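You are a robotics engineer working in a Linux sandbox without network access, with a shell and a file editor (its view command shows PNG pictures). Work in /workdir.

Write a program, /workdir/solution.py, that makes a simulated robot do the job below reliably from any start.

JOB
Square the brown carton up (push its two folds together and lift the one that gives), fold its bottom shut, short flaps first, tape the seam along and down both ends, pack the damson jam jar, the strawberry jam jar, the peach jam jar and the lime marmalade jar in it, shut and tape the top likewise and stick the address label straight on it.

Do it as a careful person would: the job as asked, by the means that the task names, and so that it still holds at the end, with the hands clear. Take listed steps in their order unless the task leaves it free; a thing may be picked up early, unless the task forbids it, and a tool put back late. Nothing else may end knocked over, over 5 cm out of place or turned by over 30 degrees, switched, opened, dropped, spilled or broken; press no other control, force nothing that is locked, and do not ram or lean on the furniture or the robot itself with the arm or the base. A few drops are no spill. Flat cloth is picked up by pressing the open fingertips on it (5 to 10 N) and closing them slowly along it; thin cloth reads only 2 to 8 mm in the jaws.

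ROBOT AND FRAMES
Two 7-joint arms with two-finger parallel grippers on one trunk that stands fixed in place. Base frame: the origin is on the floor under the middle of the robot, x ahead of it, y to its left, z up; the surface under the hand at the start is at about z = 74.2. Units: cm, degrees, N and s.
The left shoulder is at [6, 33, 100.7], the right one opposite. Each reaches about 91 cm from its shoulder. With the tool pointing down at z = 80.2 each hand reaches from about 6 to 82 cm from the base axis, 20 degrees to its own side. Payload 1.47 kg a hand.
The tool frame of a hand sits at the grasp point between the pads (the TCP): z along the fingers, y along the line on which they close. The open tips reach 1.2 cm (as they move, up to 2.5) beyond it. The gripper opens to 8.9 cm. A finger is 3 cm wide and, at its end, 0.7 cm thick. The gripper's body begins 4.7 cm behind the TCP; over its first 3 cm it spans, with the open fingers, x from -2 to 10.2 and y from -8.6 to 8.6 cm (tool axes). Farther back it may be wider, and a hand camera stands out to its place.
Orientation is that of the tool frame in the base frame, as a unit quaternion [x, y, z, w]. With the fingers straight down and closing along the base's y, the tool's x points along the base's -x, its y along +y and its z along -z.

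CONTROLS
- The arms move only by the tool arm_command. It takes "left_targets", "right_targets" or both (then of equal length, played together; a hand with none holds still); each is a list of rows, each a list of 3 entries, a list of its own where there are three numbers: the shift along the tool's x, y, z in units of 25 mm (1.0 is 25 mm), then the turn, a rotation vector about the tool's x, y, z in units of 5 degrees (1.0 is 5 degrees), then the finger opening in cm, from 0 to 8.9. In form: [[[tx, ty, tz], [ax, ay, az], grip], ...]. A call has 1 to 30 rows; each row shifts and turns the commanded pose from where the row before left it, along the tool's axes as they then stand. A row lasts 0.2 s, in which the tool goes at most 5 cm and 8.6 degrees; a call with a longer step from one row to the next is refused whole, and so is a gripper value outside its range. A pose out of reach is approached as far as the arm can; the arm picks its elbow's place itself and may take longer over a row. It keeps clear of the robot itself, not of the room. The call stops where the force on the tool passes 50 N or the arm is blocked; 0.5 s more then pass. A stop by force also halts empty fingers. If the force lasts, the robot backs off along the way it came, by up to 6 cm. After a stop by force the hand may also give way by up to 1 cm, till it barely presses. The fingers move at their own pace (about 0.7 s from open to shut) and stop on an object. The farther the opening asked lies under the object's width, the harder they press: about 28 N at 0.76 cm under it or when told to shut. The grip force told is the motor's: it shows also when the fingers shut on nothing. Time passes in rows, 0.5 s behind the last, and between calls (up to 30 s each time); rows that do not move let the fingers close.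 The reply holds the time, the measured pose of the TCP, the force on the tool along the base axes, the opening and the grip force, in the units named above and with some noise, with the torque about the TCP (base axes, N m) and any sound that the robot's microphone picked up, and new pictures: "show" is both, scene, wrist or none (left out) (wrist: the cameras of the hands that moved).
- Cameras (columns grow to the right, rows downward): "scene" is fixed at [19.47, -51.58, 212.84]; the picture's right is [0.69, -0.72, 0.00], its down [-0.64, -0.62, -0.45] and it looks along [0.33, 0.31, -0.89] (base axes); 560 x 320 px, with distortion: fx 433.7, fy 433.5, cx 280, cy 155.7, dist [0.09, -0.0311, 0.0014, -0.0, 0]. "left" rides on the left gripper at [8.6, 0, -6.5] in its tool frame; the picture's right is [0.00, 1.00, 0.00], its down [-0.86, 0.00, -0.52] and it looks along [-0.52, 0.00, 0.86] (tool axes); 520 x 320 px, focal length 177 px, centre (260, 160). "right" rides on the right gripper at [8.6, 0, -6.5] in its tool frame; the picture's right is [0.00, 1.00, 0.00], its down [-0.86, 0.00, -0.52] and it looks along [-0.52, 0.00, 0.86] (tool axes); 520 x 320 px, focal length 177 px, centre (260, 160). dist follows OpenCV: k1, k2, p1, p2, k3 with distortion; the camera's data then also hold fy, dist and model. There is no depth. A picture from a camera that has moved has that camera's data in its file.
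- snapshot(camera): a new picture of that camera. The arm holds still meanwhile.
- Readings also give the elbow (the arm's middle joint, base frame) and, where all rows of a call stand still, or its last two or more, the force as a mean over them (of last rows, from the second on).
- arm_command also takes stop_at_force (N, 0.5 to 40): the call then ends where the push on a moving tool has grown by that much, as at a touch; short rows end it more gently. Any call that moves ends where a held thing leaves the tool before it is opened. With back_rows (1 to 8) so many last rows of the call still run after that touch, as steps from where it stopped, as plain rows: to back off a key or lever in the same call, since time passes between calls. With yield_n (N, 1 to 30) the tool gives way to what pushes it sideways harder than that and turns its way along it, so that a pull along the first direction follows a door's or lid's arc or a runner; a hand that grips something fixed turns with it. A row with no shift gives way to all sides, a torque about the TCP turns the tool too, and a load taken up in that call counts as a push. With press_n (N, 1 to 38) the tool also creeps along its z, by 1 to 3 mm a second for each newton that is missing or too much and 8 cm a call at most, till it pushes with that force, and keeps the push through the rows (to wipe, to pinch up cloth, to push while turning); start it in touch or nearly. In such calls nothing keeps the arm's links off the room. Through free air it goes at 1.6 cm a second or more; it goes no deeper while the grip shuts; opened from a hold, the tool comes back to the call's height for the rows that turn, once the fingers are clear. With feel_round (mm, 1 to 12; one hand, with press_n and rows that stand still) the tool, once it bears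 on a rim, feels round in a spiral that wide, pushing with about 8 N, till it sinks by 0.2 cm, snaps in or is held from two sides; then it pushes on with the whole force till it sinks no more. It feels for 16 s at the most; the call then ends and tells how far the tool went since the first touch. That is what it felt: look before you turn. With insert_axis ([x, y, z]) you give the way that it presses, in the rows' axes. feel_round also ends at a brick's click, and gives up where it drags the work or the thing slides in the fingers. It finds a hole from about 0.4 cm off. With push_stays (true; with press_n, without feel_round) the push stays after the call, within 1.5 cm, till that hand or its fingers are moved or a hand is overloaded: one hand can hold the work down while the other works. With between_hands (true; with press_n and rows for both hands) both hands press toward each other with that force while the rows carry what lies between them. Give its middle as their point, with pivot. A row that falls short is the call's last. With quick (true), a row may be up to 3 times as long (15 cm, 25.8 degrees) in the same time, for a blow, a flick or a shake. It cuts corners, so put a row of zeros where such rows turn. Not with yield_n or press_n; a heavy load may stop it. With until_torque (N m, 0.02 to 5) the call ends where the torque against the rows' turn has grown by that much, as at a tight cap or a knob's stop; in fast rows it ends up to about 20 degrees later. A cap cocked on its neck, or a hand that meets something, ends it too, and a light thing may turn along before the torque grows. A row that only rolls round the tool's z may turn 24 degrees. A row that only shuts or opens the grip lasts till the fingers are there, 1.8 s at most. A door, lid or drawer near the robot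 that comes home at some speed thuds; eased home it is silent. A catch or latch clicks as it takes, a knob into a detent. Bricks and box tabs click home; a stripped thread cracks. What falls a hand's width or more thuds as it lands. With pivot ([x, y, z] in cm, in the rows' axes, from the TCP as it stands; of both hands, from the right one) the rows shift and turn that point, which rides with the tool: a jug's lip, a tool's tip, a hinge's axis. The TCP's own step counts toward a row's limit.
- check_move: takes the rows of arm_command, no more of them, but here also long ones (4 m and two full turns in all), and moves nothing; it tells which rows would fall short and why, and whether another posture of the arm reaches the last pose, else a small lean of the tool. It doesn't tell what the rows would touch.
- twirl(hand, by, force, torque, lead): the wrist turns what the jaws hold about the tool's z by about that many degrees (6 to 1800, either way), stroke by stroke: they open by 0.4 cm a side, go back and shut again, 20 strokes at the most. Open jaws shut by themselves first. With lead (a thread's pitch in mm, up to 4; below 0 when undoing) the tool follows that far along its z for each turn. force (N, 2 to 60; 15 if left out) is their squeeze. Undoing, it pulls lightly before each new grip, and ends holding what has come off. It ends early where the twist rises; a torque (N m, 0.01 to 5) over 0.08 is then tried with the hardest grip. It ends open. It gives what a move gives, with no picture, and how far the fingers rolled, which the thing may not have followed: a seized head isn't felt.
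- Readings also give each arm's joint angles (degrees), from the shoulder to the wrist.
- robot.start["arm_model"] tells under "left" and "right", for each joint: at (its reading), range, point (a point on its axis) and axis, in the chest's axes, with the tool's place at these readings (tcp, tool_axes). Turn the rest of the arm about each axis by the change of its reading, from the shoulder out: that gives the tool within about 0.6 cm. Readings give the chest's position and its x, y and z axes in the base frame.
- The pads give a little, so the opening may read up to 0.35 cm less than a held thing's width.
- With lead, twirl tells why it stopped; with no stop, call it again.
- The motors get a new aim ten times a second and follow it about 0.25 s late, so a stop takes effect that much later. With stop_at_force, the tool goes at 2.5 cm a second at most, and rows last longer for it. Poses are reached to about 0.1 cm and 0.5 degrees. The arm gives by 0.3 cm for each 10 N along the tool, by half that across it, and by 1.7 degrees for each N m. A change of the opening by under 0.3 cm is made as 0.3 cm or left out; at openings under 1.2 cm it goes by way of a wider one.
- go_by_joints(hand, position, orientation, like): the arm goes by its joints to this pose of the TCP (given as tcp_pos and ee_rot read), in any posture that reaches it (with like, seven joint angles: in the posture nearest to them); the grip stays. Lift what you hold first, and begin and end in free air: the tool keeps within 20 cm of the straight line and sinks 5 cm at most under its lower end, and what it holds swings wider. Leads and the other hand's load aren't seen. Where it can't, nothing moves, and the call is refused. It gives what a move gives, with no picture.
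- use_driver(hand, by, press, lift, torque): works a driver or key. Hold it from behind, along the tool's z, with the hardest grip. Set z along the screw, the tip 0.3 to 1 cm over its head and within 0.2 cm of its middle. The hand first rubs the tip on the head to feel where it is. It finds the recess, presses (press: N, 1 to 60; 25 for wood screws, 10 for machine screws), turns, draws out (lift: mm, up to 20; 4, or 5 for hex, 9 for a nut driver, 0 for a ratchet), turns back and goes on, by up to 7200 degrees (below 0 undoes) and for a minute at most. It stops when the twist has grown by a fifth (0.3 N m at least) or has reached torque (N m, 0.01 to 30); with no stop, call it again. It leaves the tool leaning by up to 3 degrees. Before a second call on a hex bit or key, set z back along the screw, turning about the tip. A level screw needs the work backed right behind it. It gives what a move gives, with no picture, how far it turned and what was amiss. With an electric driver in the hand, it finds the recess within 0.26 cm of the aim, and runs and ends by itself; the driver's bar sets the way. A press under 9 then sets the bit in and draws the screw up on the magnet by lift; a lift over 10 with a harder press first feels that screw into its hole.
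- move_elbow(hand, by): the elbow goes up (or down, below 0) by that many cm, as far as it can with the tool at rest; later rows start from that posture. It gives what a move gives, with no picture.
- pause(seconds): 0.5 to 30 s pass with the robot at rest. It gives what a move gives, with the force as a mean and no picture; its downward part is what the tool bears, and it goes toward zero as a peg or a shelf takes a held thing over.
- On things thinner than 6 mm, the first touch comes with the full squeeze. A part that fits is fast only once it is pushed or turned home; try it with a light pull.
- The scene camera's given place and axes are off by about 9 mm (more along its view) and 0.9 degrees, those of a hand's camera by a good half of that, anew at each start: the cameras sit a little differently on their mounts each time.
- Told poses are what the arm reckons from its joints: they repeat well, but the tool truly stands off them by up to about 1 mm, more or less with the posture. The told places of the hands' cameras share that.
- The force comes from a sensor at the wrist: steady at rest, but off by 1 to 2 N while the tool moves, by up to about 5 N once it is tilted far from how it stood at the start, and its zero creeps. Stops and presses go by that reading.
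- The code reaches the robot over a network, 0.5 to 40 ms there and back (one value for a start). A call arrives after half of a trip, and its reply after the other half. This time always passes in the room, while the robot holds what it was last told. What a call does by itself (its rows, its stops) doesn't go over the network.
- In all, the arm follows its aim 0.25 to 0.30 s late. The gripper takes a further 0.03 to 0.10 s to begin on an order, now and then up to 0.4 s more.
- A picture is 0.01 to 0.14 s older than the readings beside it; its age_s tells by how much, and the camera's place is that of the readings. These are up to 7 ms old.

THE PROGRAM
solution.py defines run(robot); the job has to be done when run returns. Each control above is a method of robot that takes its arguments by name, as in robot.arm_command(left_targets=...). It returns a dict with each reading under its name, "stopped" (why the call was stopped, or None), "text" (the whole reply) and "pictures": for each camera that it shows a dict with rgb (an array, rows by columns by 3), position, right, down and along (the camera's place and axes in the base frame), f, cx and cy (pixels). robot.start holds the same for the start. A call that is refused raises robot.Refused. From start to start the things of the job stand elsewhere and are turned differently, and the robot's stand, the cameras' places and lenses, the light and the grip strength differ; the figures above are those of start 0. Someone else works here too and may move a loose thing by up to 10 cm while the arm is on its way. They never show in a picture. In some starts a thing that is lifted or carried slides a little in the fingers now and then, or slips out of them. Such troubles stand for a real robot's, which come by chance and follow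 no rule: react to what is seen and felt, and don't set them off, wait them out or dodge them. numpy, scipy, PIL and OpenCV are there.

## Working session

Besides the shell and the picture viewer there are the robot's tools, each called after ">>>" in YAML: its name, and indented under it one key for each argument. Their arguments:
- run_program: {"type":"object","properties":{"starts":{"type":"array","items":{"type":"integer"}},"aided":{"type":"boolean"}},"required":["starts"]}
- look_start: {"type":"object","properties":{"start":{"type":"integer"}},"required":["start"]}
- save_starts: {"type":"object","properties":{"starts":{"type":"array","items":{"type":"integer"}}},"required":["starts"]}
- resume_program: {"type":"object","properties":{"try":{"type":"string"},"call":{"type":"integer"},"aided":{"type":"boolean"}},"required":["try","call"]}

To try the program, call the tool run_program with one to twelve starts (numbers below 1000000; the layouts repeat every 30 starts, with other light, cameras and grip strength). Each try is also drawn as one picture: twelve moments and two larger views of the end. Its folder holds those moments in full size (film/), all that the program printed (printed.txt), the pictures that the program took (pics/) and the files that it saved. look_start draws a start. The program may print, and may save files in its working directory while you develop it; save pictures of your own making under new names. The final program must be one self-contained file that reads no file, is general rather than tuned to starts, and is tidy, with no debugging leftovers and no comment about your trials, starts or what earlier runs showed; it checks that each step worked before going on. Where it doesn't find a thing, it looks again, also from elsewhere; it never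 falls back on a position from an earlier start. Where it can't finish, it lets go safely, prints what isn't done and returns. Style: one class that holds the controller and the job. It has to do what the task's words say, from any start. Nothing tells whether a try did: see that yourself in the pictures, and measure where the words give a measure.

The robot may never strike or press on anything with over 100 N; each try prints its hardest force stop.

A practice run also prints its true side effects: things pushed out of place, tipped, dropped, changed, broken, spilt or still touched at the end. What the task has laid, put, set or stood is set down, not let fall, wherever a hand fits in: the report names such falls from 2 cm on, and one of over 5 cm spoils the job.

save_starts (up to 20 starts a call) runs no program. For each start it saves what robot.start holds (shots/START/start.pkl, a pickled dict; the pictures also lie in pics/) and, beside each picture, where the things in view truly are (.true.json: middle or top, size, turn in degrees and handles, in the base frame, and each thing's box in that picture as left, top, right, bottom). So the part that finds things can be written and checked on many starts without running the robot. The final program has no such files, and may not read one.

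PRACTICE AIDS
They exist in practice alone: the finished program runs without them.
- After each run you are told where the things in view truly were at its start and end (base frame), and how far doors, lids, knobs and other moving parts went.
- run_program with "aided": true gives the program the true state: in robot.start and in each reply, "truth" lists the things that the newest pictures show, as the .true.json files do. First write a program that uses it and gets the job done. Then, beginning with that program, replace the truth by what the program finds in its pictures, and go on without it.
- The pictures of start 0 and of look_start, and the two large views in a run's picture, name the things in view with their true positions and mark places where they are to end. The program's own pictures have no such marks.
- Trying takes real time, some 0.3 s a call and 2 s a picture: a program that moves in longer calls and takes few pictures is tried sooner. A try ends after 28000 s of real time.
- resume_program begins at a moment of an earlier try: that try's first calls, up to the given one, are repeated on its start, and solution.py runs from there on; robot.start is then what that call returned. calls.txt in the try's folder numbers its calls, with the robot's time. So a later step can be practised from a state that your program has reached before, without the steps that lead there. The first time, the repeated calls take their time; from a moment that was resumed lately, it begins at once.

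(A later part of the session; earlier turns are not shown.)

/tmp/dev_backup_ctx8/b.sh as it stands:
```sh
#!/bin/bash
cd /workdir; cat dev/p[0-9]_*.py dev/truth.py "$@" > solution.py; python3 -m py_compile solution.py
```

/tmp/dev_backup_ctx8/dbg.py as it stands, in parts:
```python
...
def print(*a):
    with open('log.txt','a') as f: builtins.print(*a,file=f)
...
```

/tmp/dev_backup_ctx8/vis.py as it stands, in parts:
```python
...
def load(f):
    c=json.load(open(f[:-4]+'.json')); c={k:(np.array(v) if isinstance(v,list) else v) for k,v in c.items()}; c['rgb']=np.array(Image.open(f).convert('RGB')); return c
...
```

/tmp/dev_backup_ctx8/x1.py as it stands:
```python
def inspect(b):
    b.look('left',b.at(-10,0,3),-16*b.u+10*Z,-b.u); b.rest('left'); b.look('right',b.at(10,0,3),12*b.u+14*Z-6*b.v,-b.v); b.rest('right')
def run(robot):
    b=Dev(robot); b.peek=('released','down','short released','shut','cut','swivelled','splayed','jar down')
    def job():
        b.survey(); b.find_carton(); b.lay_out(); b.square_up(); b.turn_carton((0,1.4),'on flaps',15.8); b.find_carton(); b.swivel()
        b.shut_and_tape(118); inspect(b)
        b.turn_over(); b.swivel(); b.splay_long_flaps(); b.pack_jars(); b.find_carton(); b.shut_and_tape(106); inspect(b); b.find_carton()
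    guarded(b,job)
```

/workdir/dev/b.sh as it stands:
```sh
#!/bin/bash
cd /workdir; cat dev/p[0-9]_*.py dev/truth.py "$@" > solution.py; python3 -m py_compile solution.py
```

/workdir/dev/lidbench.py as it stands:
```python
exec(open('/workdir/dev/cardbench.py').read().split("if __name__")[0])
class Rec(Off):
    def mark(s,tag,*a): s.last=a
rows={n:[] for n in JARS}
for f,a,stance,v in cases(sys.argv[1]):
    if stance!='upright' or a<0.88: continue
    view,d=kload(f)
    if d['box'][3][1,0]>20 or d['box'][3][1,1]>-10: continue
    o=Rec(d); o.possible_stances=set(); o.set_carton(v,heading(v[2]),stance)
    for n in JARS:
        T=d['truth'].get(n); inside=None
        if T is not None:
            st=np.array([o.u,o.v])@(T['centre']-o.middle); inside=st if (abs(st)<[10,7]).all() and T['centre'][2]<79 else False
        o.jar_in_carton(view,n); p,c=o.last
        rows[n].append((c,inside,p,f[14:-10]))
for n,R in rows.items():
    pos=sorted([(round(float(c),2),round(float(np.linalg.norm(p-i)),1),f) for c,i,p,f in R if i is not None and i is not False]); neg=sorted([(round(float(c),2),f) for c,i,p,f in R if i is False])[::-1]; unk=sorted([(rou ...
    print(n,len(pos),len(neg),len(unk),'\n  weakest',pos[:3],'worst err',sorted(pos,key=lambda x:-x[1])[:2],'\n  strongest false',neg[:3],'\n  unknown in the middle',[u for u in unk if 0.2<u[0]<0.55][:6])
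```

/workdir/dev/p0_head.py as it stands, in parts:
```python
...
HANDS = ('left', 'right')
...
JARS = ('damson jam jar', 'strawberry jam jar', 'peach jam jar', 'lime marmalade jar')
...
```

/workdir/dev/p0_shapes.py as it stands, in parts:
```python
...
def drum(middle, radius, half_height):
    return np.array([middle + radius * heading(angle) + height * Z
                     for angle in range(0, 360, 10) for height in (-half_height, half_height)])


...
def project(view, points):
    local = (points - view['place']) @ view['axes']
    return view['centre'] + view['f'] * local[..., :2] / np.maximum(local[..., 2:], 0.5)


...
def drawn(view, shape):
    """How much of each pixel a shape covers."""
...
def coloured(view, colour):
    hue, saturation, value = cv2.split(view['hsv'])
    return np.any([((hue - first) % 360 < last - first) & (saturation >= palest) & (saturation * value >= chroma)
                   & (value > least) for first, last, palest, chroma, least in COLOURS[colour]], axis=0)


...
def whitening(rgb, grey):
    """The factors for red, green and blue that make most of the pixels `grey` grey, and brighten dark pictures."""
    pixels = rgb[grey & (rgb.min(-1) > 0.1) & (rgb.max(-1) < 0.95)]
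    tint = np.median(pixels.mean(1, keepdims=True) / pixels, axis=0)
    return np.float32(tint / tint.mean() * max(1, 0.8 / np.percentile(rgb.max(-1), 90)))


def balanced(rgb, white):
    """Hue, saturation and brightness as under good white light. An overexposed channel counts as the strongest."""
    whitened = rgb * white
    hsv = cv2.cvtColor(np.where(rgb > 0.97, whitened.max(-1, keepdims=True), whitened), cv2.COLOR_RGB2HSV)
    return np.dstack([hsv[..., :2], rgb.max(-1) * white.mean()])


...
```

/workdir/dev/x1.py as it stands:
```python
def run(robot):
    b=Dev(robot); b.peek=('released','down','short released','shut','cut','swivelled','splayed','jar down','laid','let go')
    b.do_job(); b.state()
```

```bash
cd /workdir; cat dev/p4_tape.py dev/p6_label.py
```

```text
    # ---------------------------------------------------------------- taping

    def holding_gun(self, s, h, tilt):
        """The right hand's pose with the roller at s along the seam, h above the lid, and the handle tilted ahead."""
        axes = tool_axes(self.v, sin(tilt) * self.u - cos(tilt) * Z) @ self.gun_axes.T
        return self.at(s, 0, LID + h) - axes @ self.roller, axes, 0.0

    def on_gun(self, lift, opening, lean=None):
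        middle, yaw = self.gun
        axes = turned(Z, yaw) @ DOWN @ turned(Y, self.gun_lean if lean is None else lean)
        return middle + turned(Z, yaw) @ GUN_GRIP + lift * Z, axes, opening

    def over_gun(self):
        """The gun hanging nose down above its place."""
        return self.on_gun(22, 0)[0] - 2 * X, leaning(-X, 10, X), 0.0

    def take_gun(self):
        """Grip the gun by its handle and lift it. Where it has fallen close to something, the hand stands steeper."""
        def spare(lean):
            return min(self.room_for(self.on_gun(0, 6.5, lean), 'tape gun'),
                       reach_left_over('right', self.on_gun(8, 6.5, lean)), 1.5)

        self.gun_lean = max((GUN_LEAN, 28, 14, 0), key=spare)
        self.go('right', self.over_gun(), ELBOW_FOR_TAPING)
        for _ in range(4):
            self.move(right=self.on_gun(8, 6.5))
            before, self.gun = self.gun, self.fit_gun(self.view('right')) or self.gun
            if np.linalg.norm(self.gun[0] - before[0]) < 1.5:
                break
        self.move(right=self.on_gun(4.5, 6.5))
        self.need(self.move(right=self.on_gun(0, 6.5), stop_at_force=12), 'the fingers came down on the tape gun')
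        self.mark('at gun')
        self.need(1.7 < self.grip('right', 0) < 2.8, 'the fingers missed the handle of the tape gun')
        self.held, self.gun_home = ('right', 'tape gun'), self.gun_home or self.gun
        self.move(right=[self.on_gun(5, 0), self.over_gun()])
        self.mark('gun level')

    def gun_aside(self):
        return self.holding_gun(ROLLER_AT_WALL + 8, 12, 35)

    def set_elbow_for_pass(self):
        """Swing the right elbow to the middle of the places from which the pass ends with the joints within range."""
        def ends_well(angles):
            elbow, forearm, bend, wrist = self.angles_after('right', angles, way)[3:]
            return elbow < 162 and 25 < forearm < 75 and bend > -80 and 80 < wrist < 150

        way = self.path({'right': [self.holding_gun(*station) for station in GUN_WAY]}, 3, 6, 1, False)['right']
        now = np.array(self.reading['right_joint angles'])
        good = list(filter(ends_well, (self.angles_after('right', now + [turn, 0, -turn, 0, turn, 0, 0], way[:1] * 3)
                                       for turn in range(-18, 61, 6))))
        self.mark('elbow', now, [angles[2] for angles in good])
        with contextlib.suppress(Refusal):
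            self.go_by_joints('right', way[0], good[len(good) // 2] if good else now)

    def bring_gun(self):
        """Get the gun, well held, to the carton's right end."""
        self.put_gun_back()
        self.find_carton(beside_left=True)
        self.rest('right')
        self.find_gun()
        self.take_gun()
        self.need(self.find_gun_in_hand(), 'the tape gun hangs askew in the fingers')
        self.move(right=[self.gun_aside(), self.holding_gun(*GUN_WAY[0])], turn=6)
        self.set_elbow_for_pass()
        self.need(self.find_gun_in_hand(), 'the tape gun hangs askew in the fingers')

    def put_gun_down(self):
        self.gun = self.gun_home
        self.move(right=self.over_gun(), turn=6)
        self.move(right=[self.on_gun(7, 0), self.on_gun(2.5, 0)])
        self.held = None
        self.move(right=self.on_gun(0, 0), step=0.7, hold=2)
        self.mark('gun down')
        self.grip('right', 6.5)
        self.move(right=[self.on_gun(7, 6.5), self.over_gun()[:2]])
        self.rest('right')

    def put_gun_back(self):
        """Lay the gun where it was taken from, and see that it lies there."""
        for _ in range(3 if self.gun_home else 0):
            if self.held:
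                self.put_gun_down()
            self.find_gun()
            if np.linalg.norm(self.gun[0] - self.gun_home[0]) < 2 and cos(self.gun[1] - self.gun_home[1]) > cos(12):
                self.gun_home = None
                return
            self.take_gun()
        self.need(not self.gun_home, 'the tape gun would not stay in its place')

    def roller_place(self):
        position, axes = self.pose('right')
        place = position + axes @ self.roller - self.at(0, 0, LID)
        return np.array([place @ self.u, place[2]])

    def roll_to(self, place, tilt, side, force, free):
        """Roll the gun to a place (s, h), pressed on card that faces at the angle `side` from u.

        Gives the card's push on the roller, along u and upward.
        """
        face = cos(side) * self.u + sin(side) * Z
        pose = self.holding_gun(*place, tilt)
        across = np.cross(self.v, pose[1] @ self.roller)
        give = ARM_GIVE * face + WRIST_GIVE * across * (across @ face)
        self.move(right=moved(pose, -force * give), step=0.5, turn=3, hold=1, on=True, must=False)
        push = self.force('right') - free
        self.mark('roll %.1f %.1f %d %d' % (*place, tilt, side) + ' f=%.1f,%.1f' % (push @ self.u, push[2]))
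        return np.array([push @ self.u, push[2]])

    def roll_along(self, side, stations, force, free):
        """Roll over a flat face of the carton through stations (s or h, tilt). Tells whether the roller bears on it."""
        face, asked = np.array([cos(side), sin(side)]), force
        for station, tilt in stations:
            for _ in range(4):
                place = np.where(abs(face) > 0.5, self.roller_place(), station)
                push = self.roll_to(place, tilt, side, asked, free) @ face
                if (place - self.roller_place()) @ face < 0.15:
                    asked = np.clip(asked + 0.6 * (force - push), force, 1.6 * force)
                if push > 0.65 * force:
                    break
        return push > 0.4 * force

    def roll_round(self, corner, first, tilts, free):
        """Roll round the edge where the roller's ways along two faces meet, from the face at the angle `first`.

        The push is light and the way widens when it grows, or the roller would lodge in the step under the lid.
        """
        centre, radius = corner - EDGE_RADIUS * np.sign(corner), EDGE_RADIUS
        for side, tilt in zip(np.linspace(first, first + 90, 6), np.linspace(*tilts, 6)):
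            for _ in range(5):
                push = np.linalg.norm(self.roll_to(centre + radius * heading(side)[:2], tilt, side, 3, free))
                if push < 6:
                    break
                radius += 0.2

    def anchor(self):
        """Press the lid with the left fingertips beside the gun's way, as near the carton's middle as they reach."""
        u, v = self.u, self.v
        axes = tool_axes(0.73 * u - 0.46 * v - 0.5 * Z, v + 0.55 * Z)
        poses = [by_tips(self.at(s, 5.8, LID + 0.9), axes) for s in range(0, -7, -1)]
        pose = next((pose for pose in poses if reach_left_over('left', pose) > 7), poses[-1])
        way = [moved(pose, 3 * Z - 5 * u), moved(pose, 1.2 * Z)]
        off_lid = (self.pose('left')[0] + 2.5 * Z - 1.5 * u,)
        if not self.move(left=[off_lid] + way, step=3, hold=2, on=True, must=False):
            self.shift('left', 12 * Z - 14 * u + 10 * v, must=False)
            self.go('left', moved(pose, 20 * Z - 16 * u + 10 * v), LEFT_POSTURE['anchoring'])
            self.move(left=way, step=3, hold=2, must=False)
        self.bear('left', -22 * Z, self.force('left'), travel=3)

    def tape_seam(self):
        """Roll the tape up the right end, along the seam and down the left end, and cut it there.

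        Once the tape sticks, the gun is tied to the carton, so the pass goes on to the cut whatever happens.
        """
        u, v, gun, wall = self.u, self.v, self.holding_gun, ROLLER_AT_WALL
        self.move(right=[gun(wall + 2, -6, 3), gun(wall + 1.3, -6, 3)], step=2, hold=2)
        free = self.force('right')
        self.need(self.roll_along(0, [(-6, 3)] * 2, 6, free), 'the roller does not bear on the carton')
        self.roll_along(0, [(h, 3) for h in (-4.5, -3, -1.5)], 6, free)
        middle = self.roller_place()[0] - wall
        self.roll_round(np.array([middle + wall, ROLLER_RADIUS + 0.2]), 0, (3, 18), free)
        self.roll_along(90, [(s, 18) for s in (9.3, 8, 6.3, 4.4, 2.5)], 9, free)
        self.mark('half way')
        self.anchor()
        self.mark('anchored')
        self.roll_along(90, [(middle + s, 24 - 2.8 * s) for s in (0, -2, -4, -6, -7.5, -8.8)], 8, free)
        self.roll_round(np.array([middle - wall, self.roller_place()[1]]), 90, (48, 54), free)
        self.roll_along(180, [(h, 54) for h in (-0.9, -2.4, -3.9, -5.4)], 6, free)
        self.mark('down near wall')
        self.sounds = ''
        for tilt in (54, 48, 44, 41, 38, 35):
            if 'snap' not in self.sounds:
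                self.roll_along(180, [(-6.8, tilt)], 5, free)
        self.mark('tilted')
        self.move(right=gun(middle - wall - 3, -6.8, 42), step=1, hold=2, on=True, must=False)
        self.mark('off wall')
        self.move(right=[gun(-wall - 3, 4, 42), gun(-wall, 12, 42)], step=2, must=False)
        self.mark('cut')
        away = [(self.pose('left')[0] + by,) for by in (4.5 * Z - 2 * u, 10 * Z - 9 * u + 8 * v)]
        self.move(left=away, on=True, must=False)
        self.shift('right', 4 * Z + 3 * X - 22 * Y, must=False)
        self.rest('left')
        self.go('right', self.gun_aside(), WRIST_ROLLED)

    def is_taped(self):
        """Look whether tape lies along the whole seam and down both ends."""
        def down_end(side):
            return [(side * (HALF_LENGTH + CARD), LID - depth) for depth in (1, 2, 3)]

        if not self.shows_tape(self.find_carton(), [(s, LID) for s in range(-9, 10, 3)]):
            return False
        right = self.look('right', self.at(HALF_LENGTH, 0, 3), 12 * self.u + 14 * Z - 6 * self.v, -self.v)
        self.rest('right')
        left = self.look_from_left_end(self.at(-HALF_LENGTH, 0, 3), 14 * Z - 15 * self.u)
        return self.shows_tape(right, down_end(1)) and self.shows_tape(left, down_end(-1))

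    # ---------------------------------------------------------------- the label

    @staticmethod
    def holding_label(tips, along, pitch, opening=0.0):
        """The left hand with one fingertip over the other, pointing along the label and pitched down."""
        return by_tips(tips, tool_axes(cos(pitch) * along - sin(pitch) * Z, np.cross(along, Z)))[:2] + (opening,)

    def find_label(self):
        place = self.label[0] if self.label else self.mat + [10, 31, 7]
        for offset in ([-6, 0, 22], [-6, 0, 22], [-10, 0, 38], [-10, 15, 38]):
            found = self.fit_label(self.look('left', place, offset), LABEL_HEIGHT)
            if found and np.linalg.norm(found[0] - place) < 4:
                self.label = found
                return
            place = found[0] if found else place
        self.need(False, 'the address label is not to be seen on its feeder')

    def on_feeder(self, back, up, opening):
        along = heading(self.label[1])
        tips = self.label[0] + (LABEL_GRIP - LABEL_HALF_SIZE[0] - back) * along + up * Z
        return self.holding_label(tips, along, 20, opening)

    def take_label(self):
        """Pinch the end of the label that stands out from the feeder, and peel it off."""
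        self.rest('left')
        self.find_label()
        self.move(left=[self.on_feeder(7, 10, 3), self.on_feeder(3, 0.6, 3)])
        self.need(self.move(left=self.on_feeder(0, 0.5, 3), stop_at_force=5), 'the fingers ran into the label feeder')
        self.grip('left', 0)
        self.mark('label gripped')
        peeling = [self.on_feeder(back, up, 0) for back, up in ((-0.1, 1.2), (0, 2), (0.3, 3.5), (1, 5))]
        self.move(left=peeling, step=0.5)
        self.move(left=self.on_feeder(4, 14, 0), step=2)
        self.label_in_hand = True

    def find_label_in_hand(self):
        """Find the carton, and how far the label has slid in the left fingers: ahead, to the left, and round."""
        fingers, camera = self.pose('left')[1][:, 2], self.pose('left')[1][:, 0]
        along = turned(camera, -LABEL_DROOP) @ fingers
        plane = np.column_stack([along, -camera, np.cross(camera, along)])
        stripe = self.tips('left') + (LABEL_STRIPE - LABEL_GRIP) * along
        view = self.find_carton(beside_left=True)
        for offset in (12 * self.u + 16 * Z, 16 * self.u - 4 * self.v + 12 * Z, None):
            over_label = {**view, 'place': (view['place'] - stripe) @ plane, 'axes': plane.T @ view['axes']}
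            for slide in self.stripes(over_label, 0):
                self.mark('label in hand', slide)
                if np.linalg.norm(slide[:2]) < 3:
                    return slide * (abs(slide) > [1, 1, 3])
            if offset is not None:
                view = self.look('right', stripe, offset, -self.v)
        self.label_in_hand = False
        self.need(False, 'the label is not in the fingers')

    def dabbing(self, s, t, height):
        back = np.interp(np.linalg.norm((self.middle - SHOULDER['right'])[:2]), [60, 68], [0, 20])
        return by_tips(self.at(s, t, LID + height), leaning(-self.v, back, self.v))

    def dab(self, places):
        """Press the right fingertips on the lid at one place (s, t) after another, and keep them on the last.

        Stroking would drag the carton over the mat.
        """
        self.move(right=[self.dabbing(*places[0], 3), self.dabbing(*places[0], 0.3)], hold=2)
        free = self.force('right')
        self.need(self.bear('right', -8 * Z, free), 'the right hand missed the lid')
        depth = (self.aim['right'][0] - self.dabbing(*places[0], 0)[0])[2]
        self.move(right=[self.dabbing(*place, depth + lift) for one, other in zip(places, places[1:])
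                         for place, lift in ((one, 1.1), (other, 1.1), (other, 0), (other, 0))], rows=2, on=True)
        self.mark('dabbed')
        self.need((self.force('right') - free)[2] > 3, 'the right hand missed the lid')

    def lay_label(self):
        """Lay the label on the lid from its far end on, and let it go while the right hand holds it down."""
        self.move(left=self.holding_label(self.at(-16, 0, LID + 12), self.u, 48), step=3.5)
        ahead, left, turn = self.find_label_in_hand()
        along = turned(Z, -turn) @ self.u
        stripe = self.at(LABEL_STRIPE - LABEL_HALF_SIZE[0], 0, LID)
        free_length = 2 * LABEL_HALF_SIZE[0] - LABEL_GRIP + ahead
        far_end = stripe - left * np.cross(Z, along) + (2 * LABEL_HALF_SIZE[0] - LABEL_STRIPE + 0.2) * along

        def laying(angle):
            return self.holding_label(far_end + (free_length - 0.15) * (sin(angle) * Z - cos(angle) * along), along, 48)

        self.move(right=self.dabbing(9, -3, 12))
        self.move(left=[moved(laying(59), 3.5 * Z), moved(laying(59), Z)], step=2.5)
        self.move(left=[laying(angle) for angle in (59, 48, 36, 24, 14, 8)], step=0.6)
        self.mark('laid')
        self.dab([(s, 0) for s in (4.9, 3.7, 2.5, 1.3)])
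        self.grip('left', 1.5)
        self.label_in_hand, self.label_laid = False, True
        self.shift('left', 0.8 * Z - 3 * along, step=0.4)
        self.shift('left', 10 * Z - 6 * along)
        self.mark('let go')
        self.shift('right', 3 * Z, on=True)
        self.rest('left')

    def stick_label(self):
        if not self.label_laid:
            if not self.label_in_hand:
                self.take_label()
            self.lay_label()
        lane = np.linspace(5, -5, 9)
        self.dab([(s, 0) for s in lane[3:]] + [(s, 3) for s in lane[::-1]] + [(s, -3) for s in lane])
        self.shift('right', 10 * Z)
        self.grip('right', 8.9)
        found = self.fit_label(self.find_carton(), self.middle[2] + LID)
        self.need(found, 'the label is not to be seen on the carton')
        self.mark('label on lid', np.array([self.u, self.v]) @ (found[0] - self.middle), (found[1] - bearing(self.u) + 90) % 180 - 90)
        self.need(abs(heading(found[1]) @ self.v) < sin(8), 'the label sits askew')
```

```bash
cd /workdir; cat > dev/scout.py <<'E'
exec(open('/workdir/dev/kv.py').read())
import json
from scipy.signal import convolve2d
rows=[]
for st in range(int(sys.argv[1]),int(sys.argv[2])):
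    d=pickle.load(open(f'/workdir/shots/{st}/start.pkl','rb'))
    for hand in HANDS:
        p=d['pictures'][hand]; raw=p['rgb']/255
        T={t['name']:t for t in json.load(open(f'/workdir/shots/{st}/pics/000_{hand}.true.json'))['things']}
        rgb=cv2.GaussianBlur(p['rgb'].astype(np.float32)/255,(0,0),0.7)
        w=whitening(raw,True)
        v={'hand':hand,'rgb':rgb,'hsv':balanced(rgb,w),'f':p['f'],'place':np.array(p['position']),'centre':np.array([p['cx'],p['cy']]),'axes':np.column_stack([p[a] for a in('right','down','along')])}
        g=raw.mean(2); lap=convolve2d(g,[[1,-2,1],[-2,4,-2],[1,-2,1]],'valid'); noise=np.median(abs(lap))/0.6745/6
        gb=cv2.GaussianBlur(g,(0,0),0.6); gx=np.hypot(*np.gradient(gb)); g2=np.hypot(*np.gradient(cv2.GaussianBlur(g,(0,0),2.5)))
        m=g2>np.percentile(g2,97); sharp=np.percentile(gx[m],95)/np.percentile(g2[m],95)
        r=dict(st=st,hand=hand,p90=np.percentile(raw.max(-1),90),clip=(raw.max(-1)>0.97).mean(),tint=w/w.mean(),noise=noise,rel=noise/np.median(g),sharp=sharp,f=p['f'])
        for n in JARS:
            if n in T:
                c=np.array(T[n]['centre']); 
                lid=drawn(v,[drum(np.r_[c[:2],80.1],1.1,0.05)])>0.5
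                px=project(v,c)
                if lid.sum()>12 and 20<px[0]<500 and 20<px[1]<230:
                    # search best shift (camera mount error)
                    col=coloured(v,n)&(v['hsv'][...,2]>0.25)
                    ys,xs=np.nonzero(lid); best=0; hs=None
                    for dy in range(-5,6):
                        for dx in range(-5,6):
                            fr=col[np.clip(ys+dy,0,319),np.clip(xs+dx,0,519)].mean()-0.001*(abs(dx)+abs(dy))
                            if fr>best: best=fr
                    r[n]=(best,np.median(v['hsv'][lid],0))
        rows.append(r)
pickle.dump(rows,open('/tmp/scout.pkl','wb'))
def top(key,f,n=8):
    print(key); print('  ',[(r['st'],r['hand'][0],round(float(f(r)),3)) for r in sorted(rows,key=f)[:n]]); print('  ',[(r['st'],r['hand'][0],round(float(f(r)),3)) for r in sorted(rows,key=f)[::-1][:n]], 'median',np.median([f(r) for r in rows]))
top('p90',lambda r:r['p90']); top('clip',lambda r:r['clip']); top('r/b',lambda r:r['tint'][0]/r['tint'][2]); top('g',lambda r:r['tint'][1]); top('rel noise',lambda r:r['rel']); top('sharp',lambda r:r['sharp']); top('f',lambda r:r['f'])
for n in JARS:
    R=sorted([r for r in rows if n in r],key=lambda r:r[n][0]); print(n,len(R))
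    for r in R[:6]: print('  ',r['st'],r['hand'],round(r[n][0],2),r[n][1])
E
python3 dev/scout.py 1061 1261
```

```text
p90
   [(1069, 'r', 0.667), (1086, 'l', 0.69), (1102, 'r', 0.702), (1094, 'l', 0.706), (1186, 'r', 0.71), (1151, 'r', 0.718), (1114, 'l', 0.722), (1207, 'l', 0.733)]
   [(1243, 'r', 1.0), (1238, 'r', 1.0), (1225, 'r', 1.0), (1217, 'r', 1.0), (1195, 'l', 1.0), (1184, 'r', 1.0), (1182, 'l', 1.0), (1179, 'r', 1.0)] median 0.8980392156862745
clip
   [(1090, 'l', 0.0), (1102, 'r', 0.0), (1128, 'l', 0.0), (1129, 'l', 0.0), (1130, 'l', 0.0), (1131, 'l', 0.0), (1147, 'l', 0.0), (1151, 'r', 0.0)]
   [(1118, 'r', 0.308), (1225, 'r', 0.243), (1136, 'l', 0.235), (1126, 'l', 0.23), (1243, 'r', 0.223), (1168, 'r', 0.212), (1184, 'r', 0.204), (1195, 'l', 0.196)] median 0.04150540865384615
r/b
   [(1247, 'l', 0.7), (1065, 'l', 0.739), (1090, 'r', 0.748), (1134, 'l', 0.763), (1111, 'l', 0.767), (1104, 'r', 0.781), (1184, 'r', 0.783), (1251, 'r', 0.788)]
   [(1129, 'r', 1.193), (1199, 'r', 1.151), (1144, 'l', 1.149), (1199, 'l', 1.136), (1203, 'l', 1.126), (1130, 'l', 1.095), (1204, 'r', 1.093), (1174, 'l', 1.092)] median 0.9127012
g
   [(1175, 'r', 0.972), (1090, 'l', 0.978), (1119, 'r', 0.978), (1203, 'l', 0.978), (1164, 'r', 0.979), (1225, 'r', 0.981), (1105, 'r', 0.981), (1173, 'r', 0.983)]
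   [(1241, 'l', 1.057), (1228, 'l', 1.034), (1130, 'l', 1.031), (1260, 'r', 1.03), (1224, 'l', 1.03), (1129, 'l', 1.029), (1159, 'l', 1.029), (1099, 'l', 1.029)] median 1.005719
rel noise
   [(1118, 'r', 0.002), (1155, 'r', 0.003), (1175, 'r', 0.003), (1106, 'r', 0.003), (1169, 'l', 0.003), (1061, 'r', 0.003), (1153, 'l', 0.003), (1103, 'r', 0.003)]
   [(1249, 'r', 0.017), (1251, 'l', 0.016), (1183, 'r', 0.016), (1103, 'l', 0.015), (1159, 'l', 0.015), (1086, 'l', 0.015), (1082, 'l', 0.015), (1209, 'l', 0.014)] median 0.0065630026710950685
sharp
   [(1169, 'l', 2.036), (1061, 'r', 2.042), (1128, 'l', 2.051), (1112, 'r', 2.091), (1092, 'r', 2.093), (1252, 'r', 2.098), (1138, 'l', 2.114), (1153, 'l', 2.119)]
   [(1103, 'l', 3.411), (1069, 'r', 3.264), (1121, 'l', 3.237), (1205, 'l', 3.236), (1200, 'r', 3.236), (1125, 'r', 3.236), (1087, 'l', 3.232), (1173, 'r', 3.224)] median 2.6569588574997907
f
   [(1061, 'l', 177.4), (1061, 'r', 177.4), (1062, 'l', 177.4), (1062, 'r', 177.4), (1063, 'l', 177.4), (1063, 'r', 177.4), (1064, 'l', 177.4), (1064, 'r', 177.4)]
   [(1260, 'r', 177.4), (1260, 'l', 177.4), (1259, 'r', 177.4), (1259, 'l', 177.4), (1258, 'r', 177.4), (1258, 'l', 177.4), (1257, 'r', 177.4), (1257, 'l', 177.4)] median 177.4
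damson jam jar 393
   1159 right 0.99 [44.95  0.07  0.42]
   1114 right 0.99 [275.69   0.33   0.47]
   1062 right 0.99 [276.02   0.51   0.47]
   1093 right 1.0 [275.67   0.31   0.51]
   1132 right 1.0 [276.83   0.48   0.59]
   1138 left 1.0 [257.91   0.37   0.48]
strawberry jam jar 391
   1256 right 0 [17.15  0.08  0.11]
   1069 right 0.32 [35.36  0.23  0.12]
   1153 left 0.77 [30.16  0.23  0.13]
   1129 left 0.84 [3.72 0.64 0.52]
   1163 right 0.99 [10.12  0.25  0.15]
   1069 left 0.99 [11.01  0.74  0.29]
peach jam jar 383
   1177 right 0 [39.03  0.35  0.13]
   1237 right 0 [232.09   0.08   0.11]
   1063 right 0.64 [30.3   0.24  0.2 ]
   1090 right 0.81 [40.02  0.28  0.17]
   1213 right 0.88 [34.55  0.34  0.15]
   1120 left 0.95 [29.39  0.67  0.16]
lime marmalade jar 386
   1069 right 0 [36.91  0.39  0.16]
   1102 right 0 [39.07  0.22  0.2 ]
   1117 right 0 [39.72  0.34  0.19]
   1129 left 0 [5.66 0.13 0.14]
   1129 right 0 [225.81   0.1    0.18]
   1147 right 0 [17.53  0.16  0.08]
```

```bash
cd /workdir; (timeout 500 python3 dev/lidbench.py '09[368]*' > /tmp/lid.txt 2>&1 &) ; timeout 500 python3 dev/jarbench.py '09[368]*' > /tmp/jar.txt 2>&1; sleep 5; cat /tmp/jar.txt | tail -40; cat /tmp/lid.txt
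```

```text
471 fits 322 err pct [0.15 0.31 0.58 2.86]
miss  093_start272/k313_right.pkl lime  [64.8  1.8 77.1] 0.00
miss  093_start274/k316_right.pkl peach [61.1 10.5 77.1] 0.00
WRONG 093_start275/k022_right.pkl straw [40.7  -0.14 77.1 ] [41.1 -1.  77.1] 0.91
WRONG 093_start276/k022_right.pkl peach [48.63  9.35 77.1 ] [49.3 10.7 77.2] 0.90
WRONG 093_start276/k022_right.pkl lime  [58.04 11.55 77.1 ] [59.  13.5 77.1] 0.95
WRONG 096_start306/k022_right.pkl peach [49.64  9.53 77.1 ] [49.3 10.7 77.2] 0.88
WRONG 096_start306/k022_right.pkl lime  [59.19 11.78 77.1 ] [59.  13.5 77.1] 0.97
miss  096_start309/k304_right.pkl straw [53.1 -3.3 77.1] 0.00
miss  096_start309/k335_right.pkl lime  [62.4  0.1 77.1] 0.00
WRONG 098_start321/k021_right.pkl lime  [60.65 10.56 77.1 ] [60.8  7.7 77.1] 0.90
miss  098_start321/k303_left.pkl straw [53.1 12.2 77.1] 0.00
damson jam jar 119 3 0 
  weakest [(0.68, 0.1, '098_start311/k349'), (0.68, 0.1, '098_start319/k382'), (0.68, 0.2, '098_start311/k402')] worst err [(0.71, 0.4, '096_start306/k481'), (0.74, 0.4, '096_start306/k395')] 
  strongest false [(0.0, '098_start321/k329'), (0.0, '098_start319/k348'), (0.0, '096_start300/k327')] 
  unknown in the middle []
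strawberry jam jar 92 30 0 
  weakest [(0.83, 0.1, '096_start302/k407'), (0.84, 0.1, '093_start277/k343'), (0.84, 0.1, '096_start301/k389')] worst err [(0.85, 0.3, '096_start292/k342'), (0.85, 0.3, '096_start292/k373')] 
  strongest false [(0.08, '096_start292/k326'), (0.07, '096_start306/k364'), (0.06, '096_start300/k347')] 
  unknown in the middle []
peach jam jar 62 60 0 
  weakest [(0.71, 0.2, '093_start279/k355'), (0.71, 0.2, '096_start309/k348'), (0.72, 0.1, '096_start303/k368')] worst err [(0.77, 0.3, '093_start275/k359'), (0.78, 0.3, '096_start307/k399')] 
  strongest false [(0.43, '096_start306/k395'), (0.43, '093_start275/k344'), (0.42, '096_start306/k410')] 
  unknown in the middle []
lime marmalade jar 32 90 0 
  weakest [(0.65, 0.2, '096_start302/k407'), (0.66, 0.1, '096_start302/k400'), (0.67, 0.0, '098_start311/k402')] worst err [(0.7, 0.4, '098_start319/k458'), (0.69, 0.3, '093_start276/k397')] 
  strongest false [(0.0, '098_start321/k413'), (0.0, '098_start321/k380'), (0.0, '098_start321/k364')] 
  unknown in the middle []
```

```bash
cd /workdir; dev/b.sh dev/x1.py
```

```text
(no output)
```

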